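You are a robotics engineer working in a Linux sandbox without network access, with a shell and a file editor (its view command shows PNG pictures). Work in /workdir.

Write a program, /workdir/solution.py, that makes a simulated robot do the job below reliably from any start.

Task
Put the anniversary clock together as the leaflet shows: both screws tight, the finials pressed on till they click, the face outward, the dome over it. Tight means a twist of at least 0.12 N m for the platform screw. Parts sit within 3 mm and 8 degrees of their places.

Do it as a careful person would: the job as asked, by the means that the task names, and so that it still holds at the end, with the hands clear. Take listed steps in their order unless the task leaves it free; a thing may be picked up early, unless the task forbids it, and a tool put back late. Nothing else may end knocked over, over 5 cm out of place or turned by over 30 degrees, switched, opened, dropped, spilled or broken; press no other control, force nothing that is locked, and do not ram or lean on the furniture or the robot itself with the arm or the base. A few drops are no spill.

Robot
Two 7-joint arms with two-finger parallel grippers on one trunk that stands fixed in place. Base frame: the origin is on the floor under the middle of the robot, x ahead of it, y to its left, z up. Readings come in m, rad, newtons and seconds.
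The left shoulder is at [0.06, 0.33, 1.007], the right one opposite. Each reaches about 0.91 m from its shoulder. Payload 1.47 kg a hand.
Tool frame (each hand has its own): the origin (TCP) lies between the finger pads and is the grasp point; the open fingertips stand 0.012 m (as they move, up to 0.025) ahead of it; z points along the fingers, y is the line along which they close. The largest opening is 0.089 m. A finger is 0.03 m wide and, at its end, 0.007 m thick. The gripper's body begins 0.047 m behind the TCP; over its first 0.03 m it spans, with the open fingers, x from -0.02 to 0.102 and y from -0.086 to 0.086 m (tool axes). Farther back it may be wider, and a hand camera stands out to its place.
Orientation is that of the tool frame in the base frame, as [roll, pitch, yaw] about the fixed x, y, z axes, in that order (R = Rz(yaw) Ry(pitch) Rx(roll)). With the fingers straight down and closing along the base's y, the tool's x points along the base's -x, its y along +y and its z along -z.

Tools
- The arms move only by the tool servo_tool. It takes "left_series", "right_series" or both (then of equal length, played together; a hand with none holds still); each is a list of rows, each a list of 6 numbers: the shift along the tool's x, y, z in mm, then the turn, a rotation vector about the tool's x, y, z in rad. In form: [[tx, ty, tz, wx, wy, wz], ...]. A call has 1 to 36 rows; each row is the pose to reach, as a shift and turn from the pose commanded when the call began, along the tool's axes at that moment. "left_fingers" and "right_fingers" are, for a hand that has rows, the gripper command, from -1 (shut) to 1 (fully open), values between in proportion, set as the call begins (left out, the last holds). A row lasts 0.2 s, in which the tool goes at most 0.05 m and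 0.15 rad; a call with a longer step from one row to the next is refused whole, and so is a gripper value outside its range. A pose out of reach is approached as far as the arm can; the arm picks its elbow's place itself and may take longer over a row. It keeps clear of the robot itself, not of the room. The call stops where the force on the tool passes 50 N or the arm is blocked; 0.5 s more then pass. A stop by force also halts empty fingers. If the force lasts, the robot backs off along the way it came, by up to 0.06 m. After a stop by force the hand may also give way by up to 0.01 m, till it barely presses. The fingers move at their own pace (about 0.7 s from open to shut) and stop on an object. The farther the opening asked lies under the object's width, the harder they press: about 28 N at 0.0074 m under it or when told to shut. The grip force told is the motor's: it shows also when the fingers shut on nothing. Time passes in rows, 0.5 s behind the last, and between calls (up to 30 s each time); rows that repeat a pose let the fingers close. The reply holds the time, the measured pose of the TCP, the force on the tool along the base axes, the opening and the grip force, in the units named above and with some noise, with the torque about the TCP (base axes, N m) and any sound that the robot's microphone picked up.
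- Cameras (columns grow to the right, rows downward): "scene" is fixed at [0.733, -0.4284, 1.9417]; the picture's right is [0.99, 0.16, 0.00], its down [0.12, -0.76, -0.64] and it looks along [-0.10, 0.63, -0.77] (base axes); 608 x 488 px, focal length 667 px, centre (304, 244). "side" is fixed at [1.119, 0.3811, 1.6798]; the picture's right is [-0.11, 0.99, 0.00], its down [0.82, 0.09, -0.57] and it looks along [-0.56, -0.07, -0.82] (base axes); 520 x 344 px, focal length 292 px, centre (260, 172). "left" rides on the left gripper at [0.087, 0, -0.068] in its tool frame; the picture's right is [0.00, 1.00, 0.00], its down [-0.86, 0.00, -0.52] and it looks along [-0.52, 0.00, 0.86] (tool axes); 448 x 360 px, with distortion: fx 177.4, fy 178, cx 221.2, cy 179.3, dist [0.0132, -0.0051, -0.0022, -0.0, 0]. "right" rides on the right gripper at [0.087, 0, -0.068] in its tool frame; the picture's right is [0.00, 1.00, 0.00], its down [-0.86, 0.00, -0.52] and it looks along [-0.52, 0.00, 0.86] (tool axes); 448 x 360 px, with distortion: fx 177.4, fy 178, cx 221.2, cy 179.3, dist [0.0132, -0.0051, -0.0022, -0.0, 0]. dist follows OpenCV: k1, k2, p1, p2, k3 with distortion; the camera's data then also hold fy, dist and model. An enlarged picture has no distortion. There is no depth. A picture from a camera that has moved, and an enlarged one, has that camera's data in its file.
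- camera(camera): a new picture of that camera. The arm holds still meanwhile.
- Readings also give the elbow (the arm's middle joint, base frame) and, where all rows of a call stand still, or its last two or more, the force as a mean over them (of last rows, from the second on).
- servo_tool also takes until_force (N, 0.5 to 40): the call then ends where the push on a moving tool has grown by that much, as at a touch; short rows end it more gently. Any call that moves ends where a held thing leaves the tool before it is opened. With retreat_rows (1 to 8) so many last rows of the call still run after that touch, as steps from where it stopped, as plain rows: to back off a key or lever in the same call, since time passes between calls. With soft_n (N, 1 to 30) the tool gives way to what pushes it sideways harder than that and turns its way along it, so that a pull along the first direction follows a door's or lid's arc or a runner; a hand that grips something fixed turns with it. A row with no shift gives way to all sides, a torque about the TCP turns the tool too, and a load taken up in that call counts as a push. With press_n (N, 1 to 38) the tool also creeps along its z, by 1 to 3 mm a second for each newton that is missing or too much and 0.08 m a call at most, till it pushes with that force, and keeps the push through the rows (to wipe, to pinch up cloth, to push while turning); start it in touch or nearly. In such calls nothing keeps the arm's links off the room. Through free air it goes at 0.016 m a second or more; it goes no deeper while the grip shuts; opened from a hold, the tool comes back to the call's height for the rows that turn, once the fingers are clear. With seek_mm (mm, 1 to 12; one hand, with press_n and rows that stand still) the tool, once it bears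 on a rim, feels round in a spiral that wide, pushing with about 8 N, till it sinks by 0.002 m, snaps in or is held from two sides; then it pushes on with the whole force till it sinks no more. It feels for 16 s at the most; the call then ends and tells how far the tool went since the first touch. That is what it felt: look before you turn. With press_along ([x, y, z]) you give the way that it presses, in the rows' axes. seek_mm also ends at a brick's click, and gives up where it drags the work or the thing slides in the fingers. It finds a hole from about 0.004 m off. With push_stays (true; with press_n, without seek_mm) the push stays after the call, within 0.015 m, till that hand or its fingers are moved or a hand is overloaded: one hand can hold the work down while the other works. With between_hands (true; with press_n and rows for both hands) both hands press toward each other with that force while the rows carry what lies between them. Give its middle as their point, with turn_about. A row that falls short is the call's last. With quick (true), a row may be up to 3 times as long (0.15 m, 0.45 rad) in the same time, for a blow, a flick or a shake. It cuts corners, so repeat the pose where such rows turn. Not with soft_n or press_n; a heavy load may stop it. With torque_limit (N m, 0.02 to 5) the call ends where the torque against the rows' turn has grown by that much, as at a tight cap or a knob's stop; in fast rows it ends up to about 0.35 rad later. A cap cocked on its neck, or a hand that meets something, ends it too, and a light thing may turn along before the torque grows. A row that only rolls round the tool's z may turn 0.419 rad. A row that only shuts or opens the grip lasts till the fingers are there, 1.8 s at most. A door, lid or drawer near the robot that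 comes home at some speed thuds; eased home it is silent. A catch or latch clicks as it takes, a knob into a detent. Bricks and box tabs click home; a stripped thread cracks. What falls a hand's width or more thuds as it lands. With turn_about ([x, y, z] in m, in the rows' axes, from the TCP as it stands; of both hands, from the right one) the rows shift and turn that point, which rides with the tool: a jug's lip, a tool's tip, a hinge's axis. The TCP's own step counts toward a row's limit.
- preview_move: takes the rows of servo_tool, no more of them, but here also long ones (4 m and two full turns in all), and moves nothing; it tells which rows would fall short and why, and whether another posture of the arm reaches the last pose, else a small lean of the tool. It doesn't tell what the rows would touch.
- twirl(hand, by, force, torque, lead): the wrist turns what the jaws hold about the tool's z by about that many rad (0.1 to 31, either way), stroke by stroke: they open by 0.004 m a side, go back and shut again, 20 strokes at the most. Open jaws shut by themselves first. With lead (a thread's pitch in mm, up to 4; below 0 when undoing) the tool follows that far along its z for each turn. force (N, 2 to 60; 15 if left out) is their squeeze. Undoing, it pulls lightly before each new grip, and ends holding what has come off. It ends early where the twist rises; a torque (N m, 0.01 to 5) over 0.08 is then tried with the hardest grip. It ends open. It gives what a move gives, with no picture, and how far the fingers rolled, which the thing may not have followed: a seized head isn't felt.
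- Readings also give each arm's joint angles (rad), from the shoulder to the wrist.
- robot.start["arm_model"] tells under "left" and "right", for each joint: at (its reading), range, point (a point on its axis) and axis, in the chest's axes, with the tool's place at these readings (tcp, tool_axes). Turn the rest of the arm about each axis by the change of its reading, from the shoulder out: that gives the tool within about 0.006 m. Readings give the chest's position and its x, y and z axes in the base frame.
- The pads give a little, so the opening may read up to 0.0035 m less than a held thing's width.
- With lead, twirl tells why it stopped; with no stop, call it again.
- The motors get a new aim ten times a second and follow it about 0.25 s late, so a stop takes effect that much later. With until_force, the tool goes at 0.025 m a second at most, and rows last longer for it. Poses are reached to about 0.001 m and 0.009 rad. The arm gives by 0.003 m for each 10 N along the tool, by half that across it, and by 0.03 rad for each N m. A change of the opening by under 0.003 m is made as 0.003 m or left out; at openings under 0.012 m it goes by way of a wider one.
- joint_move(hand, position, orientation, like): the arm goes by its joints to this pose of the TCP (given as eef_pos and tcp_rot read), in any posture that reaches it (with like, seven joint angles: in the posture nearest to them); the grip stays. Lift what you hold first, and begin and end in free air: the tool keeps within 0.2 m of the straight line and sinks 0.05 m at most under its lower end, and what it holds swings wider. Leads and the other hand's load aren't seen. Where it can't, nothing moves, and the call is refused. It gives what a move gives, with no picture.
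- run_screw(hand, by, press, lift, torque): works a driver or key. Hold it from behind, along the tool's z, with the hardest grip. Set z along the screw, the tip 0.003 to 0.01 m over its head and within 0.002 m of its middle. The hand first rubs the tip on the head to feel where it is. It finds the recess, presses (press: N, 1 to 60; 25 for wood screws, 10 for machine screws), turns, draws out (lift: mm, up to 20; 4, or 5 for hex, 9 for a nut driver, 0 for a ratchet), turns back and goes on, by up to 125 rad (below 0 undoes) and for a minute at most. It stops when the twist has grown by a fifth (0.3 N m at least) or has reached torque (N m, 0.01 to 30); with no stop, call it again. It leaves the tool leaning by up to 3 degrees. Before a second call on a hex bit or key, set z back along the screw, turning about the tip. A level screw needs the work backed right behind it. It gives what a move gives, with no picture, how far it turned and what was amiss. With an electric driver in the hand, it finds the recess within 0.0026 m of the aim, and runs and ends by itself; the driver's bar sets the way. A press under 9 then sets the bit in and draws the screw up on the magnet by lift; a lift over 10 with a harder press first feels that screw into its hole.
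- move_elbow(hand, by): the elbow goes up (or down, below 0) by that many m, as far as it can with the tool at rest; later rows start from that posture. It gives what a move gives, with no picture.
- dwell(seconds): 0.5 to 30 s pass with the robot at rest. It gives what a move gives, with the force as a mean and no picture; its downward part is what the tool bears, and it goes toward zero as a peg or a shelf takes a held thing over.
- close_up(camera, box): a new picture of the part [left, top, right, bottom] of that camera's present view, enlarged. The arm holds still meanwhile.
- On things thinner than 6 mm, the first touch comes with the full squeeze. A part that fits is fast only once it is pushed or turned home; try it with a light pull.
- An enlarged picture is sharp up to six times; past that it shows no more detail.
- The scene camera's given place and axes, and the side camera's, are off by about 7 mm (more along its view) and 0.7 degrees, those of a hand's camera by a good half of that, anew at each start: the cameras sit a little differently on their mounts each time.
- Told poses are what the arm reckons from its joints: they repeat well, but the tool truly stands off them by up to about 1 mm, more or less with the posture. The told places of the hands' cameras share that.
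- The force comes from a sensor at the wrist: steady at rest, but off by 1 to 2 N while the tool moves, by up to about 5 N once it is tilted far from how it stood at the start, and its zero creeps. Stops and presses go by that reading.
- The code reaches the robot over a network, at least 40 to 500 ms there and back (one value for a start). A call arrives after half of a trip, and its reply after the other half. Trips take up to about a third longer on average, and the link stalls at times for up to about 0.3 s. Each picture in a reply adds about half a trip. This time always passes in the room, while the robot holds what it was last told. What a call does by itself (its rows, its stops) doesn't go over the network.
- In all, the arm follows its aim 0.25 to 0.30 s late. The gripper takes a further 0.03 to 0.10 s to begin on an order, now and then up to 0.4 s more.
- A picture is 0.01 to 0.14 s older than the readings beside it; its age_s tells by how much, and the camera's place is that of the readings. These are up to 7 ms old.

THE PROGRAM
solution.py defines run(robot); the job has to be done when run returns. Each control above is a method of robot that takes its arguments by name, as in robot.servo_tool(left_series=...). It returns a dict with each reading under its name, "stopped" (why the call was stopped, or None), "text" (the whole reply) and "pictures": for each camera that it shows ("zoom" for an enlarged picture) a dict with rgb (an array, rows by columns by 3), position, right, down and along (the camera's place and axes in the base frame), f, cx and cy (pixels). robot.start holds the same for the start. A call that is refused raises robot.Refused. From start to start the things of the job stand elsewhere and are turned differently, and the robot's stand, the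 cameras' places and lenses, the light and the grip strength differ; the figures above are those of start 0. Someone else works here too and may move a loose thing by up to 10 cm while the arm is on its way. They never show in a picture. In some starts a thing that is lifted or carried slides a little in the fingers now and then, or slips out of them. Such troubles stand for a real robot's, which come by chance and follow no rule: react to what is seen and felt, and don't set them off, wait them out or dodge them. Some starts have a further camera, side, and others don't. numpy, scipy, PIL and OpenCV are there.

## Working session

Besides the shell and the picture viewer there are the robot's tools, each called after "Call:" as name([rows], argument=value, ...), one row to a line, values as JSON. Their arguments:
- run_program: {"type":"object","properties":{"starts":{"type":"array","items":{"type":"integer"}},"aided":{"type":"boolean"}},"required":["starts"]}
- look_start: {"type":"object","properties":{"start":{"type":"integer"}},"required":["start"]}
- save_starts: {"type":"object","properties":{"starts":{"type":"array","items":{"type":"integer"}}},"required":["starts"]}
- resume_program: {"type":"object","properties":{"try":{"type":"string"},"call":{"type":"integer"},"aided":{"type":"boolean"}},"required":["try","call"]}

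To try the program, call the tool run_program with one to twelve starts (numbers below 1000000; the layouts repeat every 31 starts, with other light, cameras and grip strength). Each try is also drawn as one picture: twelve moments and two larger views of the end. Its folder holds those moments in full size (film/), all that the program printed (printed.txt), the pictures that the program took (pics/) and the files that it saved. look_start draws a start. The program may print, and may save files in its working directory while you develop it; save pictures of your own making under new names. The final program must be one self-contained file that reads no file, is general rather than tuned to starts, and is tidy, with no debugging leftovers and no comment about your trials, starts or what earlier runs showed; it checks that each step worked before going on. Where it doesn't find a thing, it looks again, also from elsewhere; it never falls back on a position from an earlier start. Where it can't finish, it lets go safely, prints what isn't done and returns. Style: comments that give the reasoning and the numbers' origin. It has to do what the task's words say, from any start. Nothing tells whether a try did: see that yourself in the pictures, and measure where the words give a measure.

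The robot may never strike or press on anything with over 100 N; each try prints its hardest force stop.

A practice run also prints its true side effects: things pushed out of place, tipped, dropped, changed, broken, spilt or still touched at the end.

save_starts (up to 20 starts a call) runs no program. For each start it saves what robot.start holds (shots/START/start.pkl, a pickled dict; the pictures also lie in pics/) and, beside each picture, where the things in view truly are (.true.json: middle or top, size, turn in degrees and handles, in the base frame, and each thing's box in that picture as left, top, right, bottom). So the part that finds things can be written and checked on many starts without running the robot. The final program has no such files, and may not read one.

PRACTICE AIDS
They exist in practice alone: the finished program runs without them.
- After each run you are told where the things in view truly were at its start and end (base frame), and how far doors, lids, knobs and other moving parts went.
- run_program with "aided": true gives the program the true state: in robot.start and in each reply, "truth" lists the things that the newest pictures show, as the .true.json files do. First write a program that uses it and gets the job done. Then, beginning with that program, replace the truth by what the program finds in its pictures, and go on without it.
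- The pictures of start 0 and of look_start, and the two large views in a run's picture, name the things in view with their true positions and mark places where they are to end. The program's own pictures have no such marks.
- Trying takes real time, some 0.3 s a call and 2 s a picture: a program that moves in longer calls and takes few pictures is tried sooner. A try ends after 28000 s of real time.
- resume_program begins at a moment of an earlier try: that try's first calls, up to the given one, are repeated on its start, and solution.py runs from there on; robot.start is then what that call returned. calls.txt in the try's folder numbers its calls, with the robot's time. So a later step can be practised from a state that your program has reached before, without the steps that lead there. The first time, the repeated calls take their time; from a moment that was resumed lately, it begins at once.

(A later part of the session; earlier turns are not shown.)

```bash
cd /workdir; cat src/i_job.py
```

```text
# ---------------------------------------------------------------- the job

TIGHT = 0.19    # N m; well over the 0.12 asked for, but short of the 0.3 at which the whole clock turns along


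class Seat:
    """Where a part goes on its host, and how far above that place it meets its socket, pin or rod (mm)."""

    def __init__(self, name, host, place, entry, clear=None):
        self.kind, self.host, self.offset = KINDS[name], host, shift(*np.array(place) * MM)
        self.entry, self.clear = entry * MM, (clear or entry) * MM    # from clear up it can move sideways
        self.release = SHANK * MM - 0.6 * MM if name == "screw" else 0.0    # a screw is let go before it is in
        self.catch = 1.6 * MM if name == "finial" else 0.0    # a finial stays that high till it is pressed home
        self.thing, self.snug, self.tight = None, False, False


def leaflet_steps():
    platform = PLINTH + PILLAR_HEIGHT
    return [Seat("pendulum", "base", (0, 0, PLINTH), 7),
            *[Seat("weight", "pendulum", (x * ARM_PIN, y * ARM_PIN, ARM_TOP), 13.3)
              for x, y in ((1, 1), (-1, -1), (1, -1), (-1, 1))],
            *[Seat("pillar", "base", (s * ROD, 0, PLINTH), ROD_TOP - PLINTH) for s in SIDES],
            Seat("platform", "base", (0, 0, platform), ROD_TOP - platform),
            *[Seat("screw", "base", (s * ROD, 0, platform + PLATFORM_THICK - SHANK), SHANK) for s in SIDES],
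            Seat("movement", "platform", (0, 0, PLATFORM_THICK), 8.3),
            *[Seat("finial", "movement", (s * 17, 2, CASE_TOP), 6.5) for s in SIDES],
            Seat("face", "movement", (0, -13, 3), 18.3),
            Seat("dome", "base", (0, 0, LEDGE), PLINTH - LEDGE, 150)]


def laid_level(thing):
    """The same pose for a round part, spun so that its y axis is level: pads then close level on it too."""
    T = thing.pose
    if thing.kind.round and abs(T[2, 2]) < 0.9995:
        return frame(T[:3, 3], T[:3, 2], UP)
    return T


def grounded(solid, pose):
    """A part's attitude as a rest: with its middle over the origin, and just clear of height zero."""
    return shift(*-apply(pose, solid.middle)[:2], MM - apply(pose, solid.points)[:, 2].min()) @ pose


def topples(pose):
    """Ways to stand a platform that has fallen over on an end or an edge, so that it tips onto its flat underside."""
    along = unit(pose[:3, 0] * [1, 1, 0])
    swings = [0.45 * along] + [by * np.cross(UP, along) for by in (1.85, 2.0, 2.15)]
    for T in (grounded(PLATFORM, turn(*s * by) @ pose) for by in swings for s in SIDES):
        if T[2, 2] > 0.2:    # it falls away from its pins, and is to land in the middle of its spot
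            yield shift(*0.65 * apply(T, PLATFORM.middle)[2] * unit(T[:3, 2] * [1, 1, 0])) @ T, 1 - 2 * T[2, 2]


class Planner(Scout):
    def __init__(self, robot):
        super().__init__(robot)
        self.seats = leaflet_steps()
        self.screws = [seat for seat in self.seats if seat.kind.name == "screw"]
        self.cradle = None    # how the screwdriver lay on its board
        self.detours = 0      # since a part was last fitted; each makes the next one less welcome

    def host(self, seat):
        return next((other.thing for other in self.seats if other.kind.name == seat.host), self.base)

    def goal(self, seat):
        return self.host(seat).pose @ seat.offset

    def takes(self, arm, thing, grips, skew=0.0):
        """With a skew, the fingers come wider open and turned by that much, and swing the part round as they close."""
        about, poses = shift(*thing.middle), laid_level(thing) @ thing.kind.symmetry
        poses = np.concatenate([about @ turn(z=yaw) @ inv(about) @ poses for yaw in {skew, -skew}])
        spare = OPEN_BY + 1.4 * min(thing.solid.radius, 0.025) * np.sin(skew)
        return Stances(arm, self.room(arm, [thing]), grips, poses, 0.04, spare, 10 * skew)

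    def puts(self, arm, things, seat):
        # From low down the camera sees neither pin nor hole.
        grips = [g for g in seat.kind.grips if not g.point[0] and g.camera_high and (seat.kind.name != "screw" or g.axial)]
        turns = spins(2) if seat.kind.name == "movement" else seat.kind.symmetry
        poses, costs = raised(self.goal(seat), seat.release) @ turns, 0.0
        if seat.kind.name == "movement":
            # It fits either way round; but with its front turned right away, the wrist can't bring the face round to it.
            for face in self.loose(KINDS["face"]):
                away = unit((poses[0, :3, 3] - self.nearer_arm(face.middle).shoulder) * [1, 1, 0])
                costs = np.where(-poses[:, :3, 1] @ away > 0.7, np.inf, 0)
        # A flat view tells little of how far off the place is; a finial's small hole forgives that least.
        costs = costs + np.array([[4 * max(-g.pose[2, 0] - 0.4, 0) + 8 * (seat.kind.name == "finial") * max(-g.pose[2, 0] - 0.1, 0)]
                                  for g in grips])
        return Stances(arm, self.room(arm, things), grips, poses, seat.clear + 0.025, LET_GO_BY, costs)

    def spots(self, thing, arms, away_from):
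        """Free, flat places on the table where these arms work at ease, and their costs."""
        world = self.world
        radius = max(lengths(apply(rest, thing.solid.points)[:, :2]).max() for rest in thing.kind.rests)
        # Clear of the walls, and no nearer to the table's edge than the boards are: a round part may roll.
        grid = np.array(list(itertools.product(np.arange(radius - 0.6, 0.6 - radius, 0.01),
                                               np.arange(radius - 0.13, 0.25, 0.01), [0])))
        places, rim = apply(world.centre, grid), ConvexHull(world.top).equations
        places[:, 2] = world.ground(places)
        points = Room(world, [thing]).fine
        room = cKDTree(points[:, :2]).query(places[:, :2])[0] - radius
        tall = cKDTree(points[points[:, 2] > world.table + 0.05, :2]).query(places[:, :2])[0] - radius
        cost = (10 * np.maximum(0.04 - room, 0) + 8 * np.maximum(0.11 - tall, 0) + 5 * np.maximum(-0.06 - grid[:, 1], 0)
                + 10 * np.maximum(np.abs(grid[:, 0]) - 0.4, 0) + 0.5 * lengths(places - thing.middle))
        cost[(room < 0.006) | ((places[:, :2] @ rim[:, :2].T + rim[:, 2]).max(1) > -radius - 0.02)] = np.inf
        for arm in arms:
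            cost += 12 * np.maximum(lengths((places - arm.shoulder)[:, :2]) - 0.62 - 2 * radius, 0)
        for other in away_from:    # and off the side from which a hand comes to it
            near = other.middle + np.outer([0, 0.06, 0.12], unit(self.nearer_arm(other.middle).shoulder - other.middle))
            apart = lengths((places[:, None] - near)[..., :2]).min(1)
            cost += 15 * np.maximum(0.06 + 2 * radius + 0.8 * other.solid.radius - apart, 0)
        if away_from:
            cost[lengths((places - thing.middle)[:, :2]) < 0.05] = np.inf
        chosen = []
        for i in np.argsort(cost):
            if len(chosen) < 6 and np.isfinite(cost[i]) and all(norm(places[i] - places[k]) > 0.035 for k in chosen):
                chosen.append(i)
        return places[chosen], cost[chosen]

    @staticmethod
    def handier_rests(thing):
        """The ways to set a part down that are no worse than its present one, and their costs."""
        kind, now = thing.kind, thing.kind.nearest_rest(thing.pose)
        rests = [(rest, 2.5 * k) for k, rest in enumerate(kind.rests[:now + 1])]
        # The fingers are 31 mm wide, so a small part that is turned far over hangs clear of the table and is let go there.
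        if kind.name == "weight" and now:
            rests += [(raised(kind.rests[0], height * MM), height / 8) for height in (5, 8)]
        return rests

    def layings(self, arm, thing, grips, rests, fitter, away_from=(), onward=()):
        """The stances for setting a part down on a free spot, in one of these rests; onward are those at its seats."""
        kind, options = thing.kind, [(thing.pose, np.inf, 0)]
        for place, cost in zip(*self.spots(thing, {arm, fitter}, away_from)):
            to_fitter = unit((fitter.shoulder - place) * [1, 1, 0])
            for (rest, more), yaw, flip in itertools.product(rests, ROUND, spins(2) if kind.round else kind.symmetry):
                pose = shift(*place) @ yaw @ rest @ flip
                # A part that leans or lies is easiest to stand up if its top is toward the shoulder.
                askew = norm(pose[:2, 2]) - pose[:3, 2] @ to_fitter
                unchanged = angle(pose[:3, 2], thing.pose[:3, 2]) < 0.4 and norm(place - thing.middle) < 0.07
                options.append((pose, cost + 4 * unchanged, more + 0.6 * askew))
        (poses, costs, awkward), room = map(np.array, zip(*options)), self.room(arm, [thing])
        # One that is left lying had better be able to go straight on to a seat from there.
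        lying, ways = (poses[:, 2, 2] < 0.5) & bool(onward), []
        alike = kind.symmetry[np.abs(kind.symmetry[:, 1, 1]) > 0.999] if kind.round else kind.symmetry
        for taker, like in itertools.product(self.arms if lying.any() else (), alike):
            seats = [puts for puts in onward if puts.arm is taker]
            takes = Stances(taker, room, seats[0].grips, poses @ like, 0.04, OPEN_BY, np.where(lying, 0, np.inf))
            ways += [(takes, g, takes.grips[g].cost + min(puts.best(g)[0] for puts in seats))
                     for g in np.flatnonzero(np.isfinite(takes.bound + np.min([puts.bound for puts in seats], axis=0)))]
        awkward, costs = awkward + 2 * lying, costs + lying * self.detours
        hoped = np.where(lying, np.min([awkward] + [takes.rough[g] + rest for takes, g, rest in ways], axis=0), awkward)

        @functools.cache
        def let_down(k):
            best = awkward[k]
            for takes, g, rest in ways if lying[k] else ():
                if takes.rough[g, k] + rest < best:
                    best = min(best, takes.cost(g, k, best - rest) + rest)
            return best - hoped[k]

        return Stances(arm, room, grips, poses, 0.03, grips[0].let_go_by, costs + hoped, let_down)

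    def staging_plan(self, arm, thing, fitter, away_from=(), onward=()):
        """Set the part down in a handier rest, or at least at a handier place."""
        kind, plan = thing.kind, Plan()
        if thing.solid is SCREW and thing.pose[2, 2] < -0.9 and not away_from:
            plan = best_plan(thing, self.takes(arm, thing, BY_SHANK))
            plan.passes_to = best_plan(thing, self.layings(self.other(arm), thing, BY_FLANGE, self.handier_rests(thing)[:2], fitter))
            plan.cost += plan.passes_to.cost / 4    # there is no other way, so it need not be handy
            if plan.cost < 6:
                return plan
        puts = self.layings(arm, thing, kind.grips, self.handier_rests(thing), fitter, away_from, onward)
        swings = abs(thing.pose[2, 2]) < 0.99 if kind.round else kind.name != "platform"    # that one is too long
        for skew in (0, 0.3, 0.55):
            if plan.cost > puts.bound.min() + 10 * skew + 2 and (not skew or swings):
                plan = cheapest([plan, best_plan(thing, self.takes(arm, thing, kind.grips, skew), puts)])
        if plan.cost > 12 and thing.solid.radius < 0.06:
            plan = cheapest([plan, self.rough_plan(arm, thing, fitter, away_from)])
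        return cheapest([Plan(), plan])

    def rough_plan(self, arm, thing, fitter, away_from):
        """Get hold of a part anyhow, and bring it into the open."""
        floors, rests = set(self.world.ground(apply(thing.pose, thing.solid.points))), [(grounded(thing.solid, thing.pose), 3)]
        choice = [thing.solid.middle], ROUND, (0, 0.25, 0.5)
        if thing.solid is PLATFORM:
            choice = [thing.solid.middle + [x, 0, 0] for x in (0, -0.036, 0.036)], spins(2), (0, 0.3, 0.55, 0.8, 0.95, 1.1)
            rests += list(topples(thing.pose)) if thing.kind.nearest_rest(thing.pose) else []
        grips = [grip for floor in floors for grip in rough_grips(thing, floor, *choice)]
        if not grips:
            return Plan()
        room, puts = self.room(arm, [thing]), self.layings(arm, thing, grips, rests, fitter, away_from)
        return cheapest(best_plan(thing, Stances(arm, room, grips, thing.pose[None], 0.04, spare, cost), puts)
                        for spare, cost in ((OPEN_BY, 0), (OPEN_BY / 2, 1)))

    def plan(self, arms, things, seats):
        """The next carry. Of like parts the most awkward goes first, while it still has the choice of seats.

        It goes straight to a seat if that is nearly as easy as the seat allows; else it is set down for a better grip.
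        """
        puts = {(arm, seat): self.puts(arm, things, seat) for arm in self.arms for seat in seats}
        ideal, plans = cheapest(best_plan(None, put) for put in puts.values()), []
        for thing in things:
            takes = {arm: self.takes(arm, thing, puts[arm, seats[0]].grips) for arm in arms}
            plan = cheapest(best_plan(thing, takes[arm], puts[arm, seat], seat=seat) for arm in arms for seat in seats)
            if ideal.arm and plan.cost > ideal.cost + 2 + self.detours:
                detour = cheapest(self.staging_plan(arm, thing, ideal.arm, (), list(puts.values())) for arm in arms)
                detour.cost += ideal.cost + 1
                plan = detour if detour.cost + self.detours < plan.cost else plan
            plans.append(plan)
        self.note("plan", seats[0].kind.name, ideal.arm and ideal.arm.name, ideal.cost, max(plans, key=lambda plan: plan.cost if plan.arm else 0))
        return max(plans, key=lambda plan: plan.cost if plan.arm else 0)

    def aside_plan(self, arms, thing, wanted):
        """Out of the way of the wanted part above all, and of the clock and the other loose parts."""
        others = [other for other in self.world.parts if not other.host and other is not thing]
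        return cheapest(self.staging_plan(arm, thing, arm, [wanted] + others) for arm in arms)

    def hindrance(self, thing, planning, cost):
        """A loose neighbour that, put aside, makes a plan much cheaper; alone if possible, else as the first of several."""
        parts = self.world.parts
        near = sorted((other for other in parts if not other.host and other not in (self.base, thing)),
                      key=lambda other: norm((other.middle - thing.middle)[:2]) - 1.8 * other.solid.radius)[:3]
        asides = [plan for other in near for plan in [self.aside_plan(self.arms, other, thing)] if plan.arm]
        for gone, aside in itertools.product(([], [plan.thing for plan in asides]), asides):
            self.world.parts = [other for other in parts if other not in gone + [aside.thing]]
            self.world.parts.append(part(aside.thing.kind.name, aside.put))
            freed = planning(self.arms, [thing]).cost
            self.world.parts = parts
            self.note("without", aside.thing.kind.name, len(gone), cost, freed)
            if freed < cost - 3:
                return aside.thing
        return None

< truncated lines 232-546 >
...rror @ tool(height), False)
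        if self.short_by(arm, tool) > well_on:
            arm.press([arm.aim] * 2, 8, seek_mm=2)
            self.note("sought", self.link.reply["stopped"], (arm.pose[:3, 3] - tool(0)[:3, 3]) * 1000, arm.reading("force"))
        # Farther aside than the seek goes, or well past its catch without a click, it has slid down beside its pin.
        lowest = seat.catch - 2 * MM if seat.catch and not self.link.clicked else -np.inf
        return lowest < self.short_by(arm, tool) < well_on and norm((arm.pose - tool(0))[:2, 3]) < 3 * MM

    def swirl(self, arm, seat, tool, unloaded):
        """The platform has to meet both rods at once. Under a light push it is led round and turned to and fro."""
        seated = max(seat.entry / 2, self.short_by(arm, tool) - 0.85 * seat.entry)
        for radius in (0.6, 1.0, 1.4, 1.0):
            middle = raised(tool(0) @ arm.held[1], self.short_by(arm, tool))
            poses = [shift(*radius * MM * level(way)) @ middle @ turn(z=0.014 * radius * np.sin(2.5 * way)) @ inv(arm.held[1])
                     for way in np.linspace(0, 4 * np.pi, 24)]
            arm.press(poses, unloaded + 3)
            self.note("swirled", radius, (arm.pose[:3, 3] - tool(0)[:3, 3]) * 1000, arm.reading("force"), unloaded)
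            if self.short_by(arm, tool) < seated:
                return True
        return False

    def press_home(self, seat):
        """Press on the finial's point with the end of a finger, harder and harder, till it clicks."""
        point = np.array([0, 0, FINIAL.high[2]])
        grips = [Grip(FINIAL, shift(*point) @ turn(y=np.pi + lean) @ shift(0, s * FINGER_END, -fingertip(0)), point, 0,
                      8 * abs(lean)) for lean in (0, 0.1, -0.1, 0.2, -0.2) for s in SIDES]
        plan = cheapest(best_plan(None, Stances(arm, self.room(arm, [seat.thing]), grips, self.goal(seat) @ ROUND, 0.012, 0))
                        for arm in self.arms)
        if not plan.arm:
            raise Trouble("no hand reaches the finial")
        arm, spin = plan.arm, inv(self.goal(seat)) @ plan.put

        def tool(height):
            return raised(self.goal(seat) @ spin @ plan.grip.pose, height)

        self.travel(arm, tool(0.02), tool(0.012), opening=0)
        self.measure_host(arm, seat)
        self.move(arm, tool(0.012), tool(0.008), step=0.004)
        self.link.sounds = ""
        arm.go(tool(-0.003), step=MM, until_force=2)
        self.note("touched", plan.cost, (arm.pose[:3, 3] - tool(0)[:3, 3]) * 1000, arm.reading("force"), arm.opening)
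        # Under load the arm gives sideways too, which would cock the finial on its pin; so each step steers back.
        end, pushed = apply(inv(plan.grip.pose), point), np.zeros(3)
        first = apply(arm.pose, end)
        for k in range(1, 30):
            drift = apply(arm.pose, end) - first
            if self.link.clicked or arm.reading("force")[2] > 43 or norm(drift) > 4 * MM:
                break
            step = np.r_[pushed[:2] / (k + 1) - drift[:2], -0.7 * MM]
            arm.nudge(step)
            pushed += step
            self.note("pressed", pushed * 1000, (apply(arm.pose, end) - first) * 1000, arm.reading("force"))
        arm.nudge(0.002 * UP - pushed)
        self.move(arm, raised(arm.aim, 0.025), step=0.008)
        seat.snug = self.link.clicked
        self.confirm(arm, seat)

    def confirm(self, arm, seat):
        """See that the part has come to sit in its place; if not, it counts as loose again."""
        thing, views = seat.thing, []
        for prior in (belief([0.001, 0.001, 0.001, 0.02, 0.02, 0.03]), FREE, FREE):
            views.append(self.look(arm, thing.middle, thing.solid.radius, views) if views
                         else self.snap(arm, thing.middle, thing.solid.radius + 0.008))
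            pose, share = self.refit(thing, views, prior, 2 * MM)
            off = norm(apply(pose, thing.solid.middle) - thing.middle - seat.catch * (not seat.snug) * UP)
            tilt = angle(pose[:3, 2], thing.pose[:3, 2])
            self.note("confirm", thing, pose, views[-1:], share, to_row(inv(thing.pose) @ pose) * 1000)
            if share > 0.4 and off < 2.2 * MM and (tilt < 0.06 or thing.solid is WEIGHT) and (
                    thing.solid is not PLATFORM or all(self.sight_mark(arm, screw) is not None for screw in self.screws)):
                return
        thing.pose, share = self.fit_on_seat(thing, seat, views)
        self.note("over seat", thing, thing.pose, views, share, (thing.pose - self.goal(seat))[:3, 3] * 1000)
        thing.host = seat.thing = None
        if share < 0.5:
            raise Trouble(f"the {seat.kind.name} has not stayed in its place")

    # ------------------------------------------------------------ the screws

    def stand(self, arm, seat, tool):
        """Stand the screw in the mouth of its rod; it goes in by a millimetre or so, and must then be turned."""
        touched = arm.go(tool(-0.001), step=0.8 * MM, until_force=3)
        self.note("stood", bool(touched), (arm.pose[:3, 3] - tool(0)[:3, 3]) * 1000, arm.reading("force"))
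        return touched and self.short_by(arm, tool) < SHANK * MM + 1.2 * MM

    def run_down(self, seat):
        """Turn the screw with the fingertips till its flange meets the platform."""
        arm, T = self.straight_over(apply(self.goal(seat), [0, 0, SHANK * MM]))

        def tool(height, opening):
            return raised(T, height + fingertip(opening))

        # The head's straight flank is only 2 mm high, so the tips first feel for the platform beside it.
        self.travel(arm, tool(0.03, 0.018), tool(0.012, 0.018), opening=0.018)
        self.move(arm, tool(0.004, 0.018), step=0.004)
        arm.go(tool(-0.003, 0.018), step=0.8 * MM, until_force=2)
        floor = (arm.pose[:3, 3] - tool(0, arm.opening)[:3, 3])[2]
        self.note("platform at", bool(self.link.reply["stopped"]), floor * 1000, arm.opening, arm.reading("force"))
        self.move(arm, tool(floor + 0.01, 0.009), tool(floor + 0.0034, 0.009), step=0.004)
        arm.grip(0)
        self.note("head", arm.opening, (arm.pose[:3, 3] - tool(floor, arm.opening)[:3, 3]) * 1000, arm.reading("force"))
        if abs(arm.opening - 0.009) > 1.5 * MM:
            seat.thing.host = seat.thing = None
            raise Trouble("the screw does not stand in its hole")
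        # Tips that are too low ride up on the flange, but too high ones slip over the head; so each turn starts low.
        for turns, height in enumerate(np.maximum(2.9 - 0.8 * np.arange(8), 0.2) * MM):
            arm.grip(0.015)
            self.move(arm, shift(*(tool(floor + height, 0.009) - arm.aim)[:3, 3]) @ arm.aim)
            why = arm.use("twirl", hand=arm.name, by=2 * np.pi, lead=0.8, force=20, torque=0.05)
            self.note("twirled", why, arm.opening, (arm.pose[:3, 3] - tool(floor, 0.009)[:3, 3]) * 1000, arm.twist(arm.pose))
            seat.snug = "twist" in (why or "") and turns > 1    # it takes about four; an early stop is only a snag
            if seat.snug:
                break
        arm.grip(0.018)
        self.move(arm, raised(arm.aim, 0.01), raised(arm.aim, 0.04), step=0.015)

    def tighten(self):
        plan = self.take(self.loose(KINDS["screwdriver"]), lambda arms, things: self.driver_plan(arms, things[0]))
        loose = [seat for seat in self.screws if not seat.tight]
        for seat, start in zip(loose, plan.poses[-len(loose):]):
            self.drive(plan.arm, seat, start)
        self.put_back(plan.arm)

    def stowed(self):
        home = self.world.boards[1].pose @ self.cradle
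        return any(norm(driver.middle - apply(home, driver.solid.middle)) < 0.015
                   and angle(driver.pose[:3, 2], home[:3, 2]) < 0.25 for driver in self.loose(KINDS["screwdriver"]))

    def stow(self):
        plan = self.take(self.loose(KINDS["screwdriver"]), lambda arms, things: self.stowing_plan(arms, things[0]))
        self.set_down(plan.arm, plan.put)

    @staticmethod
    def load_on_tip(arm):
        """Force and torque at the driver's tip in the tool's axes, in which the sensor's bias stays the same."""
        force, torque = (arm.reading(key) @ arm.pose[:3, :3] for key in ("force", "ft_torque"))
        return np.r_[force, torque - np.cross(arm.held[1][:3, 3], force)]

    def feel_length(self, arm, seat, tool):
        """One camera doesn't tell how far the tip stands out; a touch on the platform beside the screw does."""
        beside = shift(*0.35 * (self.base.pose - self.goal(seat))[:2, 3]) @ tool((SHANK * MM - SCREW.high[2]))
        self.move(arm, raised(beside, 0.016), raised(beside, 0.007), step=0.008)
        unloaded = arm.reading("force")[2]
        if not arm.go(raised(beside, -0.007), step=MM, until_force=2):
            raise Trouble("the driver's tip does not meet the platform")
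        arm.press([arm.aim] * 6, unloaded + 3)
        longer = (arm.pose - beside)[2, 3]
        self.note("length", longer * 1000, arm.reading("force"), unloaded)
        arm.held = arm.held[0], arm.held[1] @ shift(z=-longer)
        self.move(arm, raised(arm.aim, 0.016), step=0.006)

    def drive(self, arm, seat, start):
        spin = inv(raised(self.goal(seat), 0.006)) @ start

        def tool(height):
            return raised(self.goal(seat) @ spin @ inv(arm.held[1]), SCREW.high[2] + height)

        self.travel(arm, tool(0.03), tool(0.012))
        self.sight_blade(arm)
        self.measure_host(arm, seat)
        self.feel_length(arm, seat, tool)
        for strokes in range(10):    # one will do, unless the fingers have left the screw a turn or two short
            if strokes:    # the last one may have dragged the clock a little
                self.move(arm, tool(0.012))
                self.measure_host(arm, seat)
            for _ in range(2):
                self.move(arm, tool(0.012))
                self.sight_blade(arm)
            self.aim_at(arm, [seat])
            self.line_up(arm, tool(0.003))
            self.link.call("dwell", seconds=1)
            zero = self.load_on_tip(arm)
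            arm.go(tool(-0.006), step=MM, until_force=3)
            seat.tight = self.stroke(arm, apply(self.goal(seat), [0, 0, SCREW.high[2]]), zero)
            self.move(arm, raised(arm.aim, 0.006), raised(arm.aim, 0.016), step=0.004)
            if seat.tight:
                return
        raise Trouble("the screw does not get tight")

    def stroke(self, arm, head, zero):
        """Press the tip on the head and turn. Within a quarter turn its wings drop in; then the twist must rise."""
        tip, axis = arm.held[1][:3, 3], arm.held[1][:3, 2]
        unloaded, steps, twist, turned = (arm.pose[:3, :3] @ zero[:3])[2], [], 0.0, 0.0

        def bear(press, step=0.0, aside=0.0):
            """Under load the arm gives sideways, which would swing the driver between the pads; so each step steers back."""
            steps.append(aside - 0.8 * (apply(arm.pose, tip) - head) * [1, 1, 0])
            row = np.r_[steps[-1] @ arm.pose[:3, :3] / MM, -step * axis]
            arm.use("servo_tool", **{f"{arm.name}_series": [(row * k / 3).tolist() for k in (1, 2, 3)]},
                    press_n=max(unloaded + press, 1), press_along=(-axis).tolist(), turn_about=tip.tolist(), push_stays=True)
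            self.note("stroke", (apply(arm.pose, tip) - head) * 1000, self.load_on_tip(arm)[:3] - zero[:3], (self.load_on_tip(arm) - zero)[3:] @ axis)

        def on_head():
            off = apply(arm.pose, tip) - head
            return norm(off[:2]) < 3.5 * MM and off[2] > -6 * MM

        for press in (3, 6, 9):
            if on_head():
                bear(press)
        while twist < TIGHT and on_head() and turned < (Strokes.STEPS - 0.5) * 2 * np.pi / len(ROUND):
            step = 0.13 if twist < 0.12 else 0.07
            bear(9, step)
            twist, turned = (self.load_on_tip(arm) - zero)[3:] @ axis, turned + step
        # The steering is undone along with the load, or the tip would drag the clock aside as it comes out.
        tight, steered = twist >= TIGHT and on_head(), sum(steps)
        for press in (6, 3, 1):
            bear(press, aside=-steered / 4)
        return tight


class Job(Fitter):
    TRIES = 9    # for each step; a part may need three carries even when nothing goes wrong

    def undone(self):
        """What is still to do, in the leaflet's order: (words, action)."""
        for name, like in itertools.groupby(self.seats, lambda seat: seat.kind.name):
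            like = list(like)
            free = [seat for seat in like if not seat.thing]
            for number, seat in enumerate(like, 1):
                if seat.thing and not seat.snug and name == "screw":
                    yield f"run down screw {number}", functools.partial(self.run_down, seat)
                if seat.thing and not seat.snug and name == "finial":
                    yield f"press finial {number} home", functools.partial(self.press_home, seat)
            if free:
                yield f"fit the {name} ({len(free)} to go)", functools.partial(self.bring, free)
            if name == "screw" and not all(screw.tight for screw in self.screws):
                yield "tighten the screws", self.tighten
        if self.cradle is not None and not self.stowed():
            yield "put the screwdriver back", self.stow

    def work(self):
        """After any trouble the hands are freed and the table is surveyed anew; if it goes on, from other sides."""
        tries, troubles = collections.Counter(), 0
        for words, action in iter(lambda: next(self.undone(), None), None):
            tries[words] += 1
            if tries[words] > self.TRIES:
                return
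            self.note("step", words)
            self.latest = None
            try:
                if not self.world:
                    self.glance()
                if any(arm.held for arm in self.arms):
                    raise Trouble("a hand is not free")
                if not self.surveyed:
                    self.survey(afresh=troubles > 1)
                    self.surveyed = True
                action()
                troubles = 0
            except Exception as trouble:    # a picture that shows too little can also leave a fit with nothing to go on
                print(f"While trying to {words}: {trouble}.")
                troubles, self.surveyed = troubles + 1, False
                if (isinstance(trouble, Stuck) or troubles > 1) and self.latest:
                    self.world.snags.append(self.latest)
                if self.world:
                    self.free_hands()

    def finish(self):
        if self.world:
            self.free_hands()
            for arm in self.arms:
                with contextlib.suppress(Trouble):
                    self.park(arm)
        left = [words for words, _ in self.undone()]
        print("Not done: " + "; ".join(left) + "." if left else "The clock is put together.")


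def run(robot):
    job = Job(robot)
    job.work()
    job.finish()
```

```bash
cd /workdir; sed -n 232,400p src/i_job.py
```

```text
    def driver_plan(self, arms, driver):
        """How to take the driver and give it a stroke on each screw that is still to be tightened; with one hand if it can."""
        def strokes(arm, grips):
            return [Strokes(arm, self.room(arm, [driver]), grips, raised(self.goal(seat), 0.006) @ ROUND, 0.026, 0)
                    for seat in self.screws if not seat.tight]

        # With the camera on the handle's side, the handle would hide the blade.
        grips, plans = [g for g in driver.kind.grips if g.camera_high and g.pose[2, 0] < 0], []
        for arm in arms:
            passing = best_plan(driver, self.takes(arm, driver, BY_NECK))
            passing.passes_to = best_plan(driver, *strokes(self.other(arm), FROM_BEHIND))
            passing.cost += passing.passes_to.cost + 1
            plans += [passing, best_plan(driver, self.takes(arm, driver, grips), *strokes(arm, grips))]
        self.note("plan driver", *[(plan.arm and plan.arm.name, round(plan.cost, 1), bool(plan.passes_to)) for plan in plans])
        return cheapest([Plan()] + plans)

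    def sweep_plan(self, thing):
        """A straight push with the shut fingers that brings a hemmed-in part into the open: arm, first and last pose."""
        world, options, (boxes, corners) = self.world, [], hand_shape(0.0)
        points, others = apply(thing.pose, thing.solid.cloud), cKDTree(Room(world, [thing]).fine)
        floor, rooms = world.ground(points).min(), {arm: self.room(arm, [thing]) for arm in self.arms}
        leans = [(0, 0), *itertools.product((0.3, 0.6, 0.8, 1.0), (0, -0.4, 0.4))]
        for way in ROUND[:, :3, 0]:
            # It must stay on its level, and not be driven into anything.
            passed, across = [points + s * way for s in (0.005, 0.01, 0.02, 0.03, 0.04)], np.cross(UP, way)
            free = [others.query(moved)[0].min() for moved in passed]
            if np.diff([others.query(points)[0].min()] + free)[:2].min() < -MM or (world.ground(passed) != floor).any():
                continue
            behind = thing.middle + ((points - thing.middle) @ way).min() * way
            for arm, spin, (lean, bearing) in itertools.product(self.arms, spins(4), leans):
                out = azimuth(thing.middle - arm.shoulder)
                T = frame(behind, np.sin(lean) * level(out + bearing) - np.cos(lean) * UP, way) @ spin @ shift(z=-fingertip(0))
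                T = raised(T, floor - apply(T, corners)[:, 2].min())
                path = np.array([shift(*s * way + height * UP) @ T for s, height in
                                 [(-0.024, 0.04), (-0.024, 0.02)] + [(s, 0) for s in np.arange(-0.024, 0.033, 0.008)]])
                cost = (arm.strain(path).max() + 2 * lean + abs(bearing) + tightness(min(free[2:]), 0.02, 0.003)
                        + 0.5 * way @ level(out) + world.misgivings(arm, path[:1])[0])
                options += [(cost + abs(aside) / 8 + height / 4, arm, shift(*(aside * across + height * UP) * MM) @ path)
                            for aside in (0, 4, -4, 8, -8) for height in (2, 5) if np.isfinite(cost)]
        best = np.inf, None
        for cost, arm, path in sorted(options, key=lambda option: option[0]):
            if cost < best[0] and box_gaps(points, path[-3], boxes[:1], 1)[0] < -2 * MM and not rooms[arm].pierced(path, boxes).any():
                gap = min(min(*rooms[arm].gap(T, boxes, corners), rooms[arm].forearm_gap(arm, T) - 4 * MM) for T in path)
                if cost + tightness(gap, 4 * MM, MM) < best[0] and rooms[arm].suits(arm, path[0]):
                    best = cost + tightness(gap, 4 * MM, MM), (arm, path[2], path[-1])
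        self.note("sweep", best[0])
        return best[1]

    def stowing_plan(self, arms, driver):
        grips, home = driver.kind.grips, self.world.boards[1].pose @ self.cradle
        return cheapest(best_plan(driver, self.takes(arm, driver, grips),
                                  Stances(arm, self.room(arm, [driver]), grips, home @ ROUND, 0.03, LET_GO_BY))
                        for arm in arms)


class Fitter(Planner):
    HARD = 7    # a plan's cost from which it has several tight spots

    def take(self, things, planning, clearings=2):
        """Choose a part and a grip, look closely, choose the grip again by what was seen, and pick the part up."""
        if not things:
            raise Trouble("the part is nowhere to be seen")
        first = planning(self.arms, things)
        thing = first.thing or things[0]
        views = self.examine(first.arm or self.nearer_arm(thing.middle), thing)
        if thing.solid is SCREWDRIVER and self.cradle is None:
            self.cradle = inv(self.world.boards[1].pose) @ thing.pose
        plan = planning([first.arm], [thing]) if first.arm else first
        if plan.cost > first.cost + 1 or not plan.arm:
            plan = planning(self.arms, [thing])
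        other = clearings and plan.cost > self.HARD and self.hindrance(thing, planning, plan.cost)
        if other:
            aside = self.take([other], lambda arms, _: self.aside_plan(arms, other, thing), 0)
            self.set_down(aside.arm, aside.put)
            return self.take([thing], planning, clearings - 1)
        if not plan.arm:
            if clearings and thing.solid.radius < 0.05 and self.sweep_out(thing):
                return self.take([thing], planning, clearings - 1)
            raise Trouble(f"no hand can take the {thing.kind.name} as it lay")
        self.pick(plan, views)
        return self.hand_over(plan.arm).plan if plan.passes_to else plan

    def sweep_out(self, thing):
        sweep = self.sweep_plan(thing)
        if sweep:
            arm, first, last = sweep
            self.travel(arm, raised(first, 0.04), raised(first, 0.02), opening=0)
            arm.go(first, last, step=3 * MM, until_force=4)
            self.note("swept", (arm.pose - last)[:3, 3] * 1000)
            self.move(arm, raised(arm.aim, 0.04), step=0.015)
            thing.pose = shift(*0.012 * unit((last - first)[:3, 3])) @ thing.pose    # if it has not rolled off sooner
        return bool(sweep)

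    def lay_aside(self, arm):
        """Set a held part down on any free spot: in one of its rests if the arm can, else just as it hangs."""
        (thing, held), grip = arm.held, arm.plan.grip
        thing.pose = arm.pose @ held
        rests = [(rest, k) for k, rest in enumerate(thing.kind.rests)] + [(grounded(thing.solid, thing.pose), 6)]
        plan = best_plan(thing, self.layings(arm, thing, [Grip(thing.solid, inv(held), grip.point, grip.width, 0)], rests, arm))
        if plan.arm:
            self.set_down(arm, plan.put, look=False)

    def free_hands(self):
        """After a trouble: put down what a hand still holds, and get the fingers up and away from the work."""
        self.world.doubt()
        for remedy in (self.feel_hold, lambda arm: self.put_back(arm, look=False), self.lay_aside, self.lay_aside):
            for arm in self.arms:
                with contextlib.suppress(Exception):    # whatever fails, the next remedy is tried
                    if arm.held:
                        remedy(arm)
        for arm in self.arms:
            with contextlib.suppress(Trouble):
                if not arm.held and (arm.aim[2, 3] < self.world.table + 0.22 or self.other(arm).held):
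                    arm.grip(arm.opening + OPEN_BY)
                    arm.go(backed(arm.aim, 0.04), step=0.01, until_force=12)

    def bring(self, seats):
        """One carry: to one of these like seats, or to a place for a better grip."""
        if len(self.loose(seats[0].kind)) < len(seats) and self.search_seats(seats):
            return
        if seats[0].kind.name in ("platform", "movement"):    # these hide the rods once they are in the hand
            self.sight_rods()
        plan = self.take(self.loose(seats[0].kind), lambda arms, things: self.plan(arms, things, seats))
        if plan.seat:
            self.insert(plan.arm, plan.seat)
            self.detours = 0
        else:
            self.set_down(plan.arm, plan.put)
            self.detours += 1

    def search_seats(self, seats):
        """A part that is missing from the table may have dropped onto its place. Returns whether one sits there well."""
        for seat in seats:
            goal, views = self.goal(seat), []
            thing = part(seat.kind.name, goal)
            for _ in range(2):
                views.append(self.look(self.nearer_arm(thing.middle), thing.middle, thing.solid.radius + 0.004, views))
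            thing.pose, share = self.fit_on_seat(thing, seat, views)
            self.note("on seat", thing, thing.pose, views, share, to_row(inv(goal) @ thing.pose) * 1000)
            if share > 0.62 and all(norm(other.middle - thing.middle) > 0.005 for other in self.loose(seat.kind)):
                self.world.parts.append(thing)
                off = (thing.pose - goal)[:3, 3]
                if (norm(off[:2]) < 1.2 * MM and angle(thing.pose[:3, 2], UP) < 0.1
                        and -MM < off[2] < (SHANK + 0.3 if seat in self.screws else 2) * MM + seat.catch):
                    thing.pose, thing.host, seat.thing = goal, self.host(seat), thing
                    return True
        return False

    def fit_on_seat(self, thing, seat, views):
        """A part may have stuck on its way down, and a short one may hang cocked from the end of its pin."""
        cocks = [np.eye(4)] + [yaw @ turn(y=0.25) @ inv(yaw) for yaw in spins(4) if thing.solid.radius < 0.02]
        guesses = [raised(thing.pose, seat.entry) @ cock @ shift(z=lift - seat.entry)
                   for lift in np.arange(0, min(seat.entry, 0.012) + 0.003, 0.003) for cock in cocks]
        return max((self.refit(thing, views, FREE, 2 * MM, T) for T in guesses), key=lambda fitted: fitted[1])

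    def glimpse(self, arm, point, radius):
        view = self.snap(arm, point, radius)
        view.hidden_by += [(thing.solid, view.tool @ pose) for thing, pose in filter(None, [arm.held])]
        return view

    def measure_host(self, arm, seat):
        """Fit what this seat is on in the held part's own view, so that the camera's errors cancel."""
        base, host = self.base, self.host(seat)
        if host.solid in (BASE, PENDULUM):    # from higher seats the base is hidden
            # Only its rods tell how the round base is turned, and the pillars hide them.
            bare = not any(other.thing for other in self.seats if other.kind.name == "pillar")
            self.follow(arm, base, [0, 0, 0.035], 0.085, [0.002, 0.002, 2e-4, 1e-3, 1e-3, 0.02 if bare else 5e-4])
        if host is not base:
            doubt = [6e-4, 6e-4, 2e-4, 0.003, 0.003, 0.06] if host.solid is PENDULUM else [0.001, 0.001, 2e-4, 0.003, 0.003, 0.02]
```

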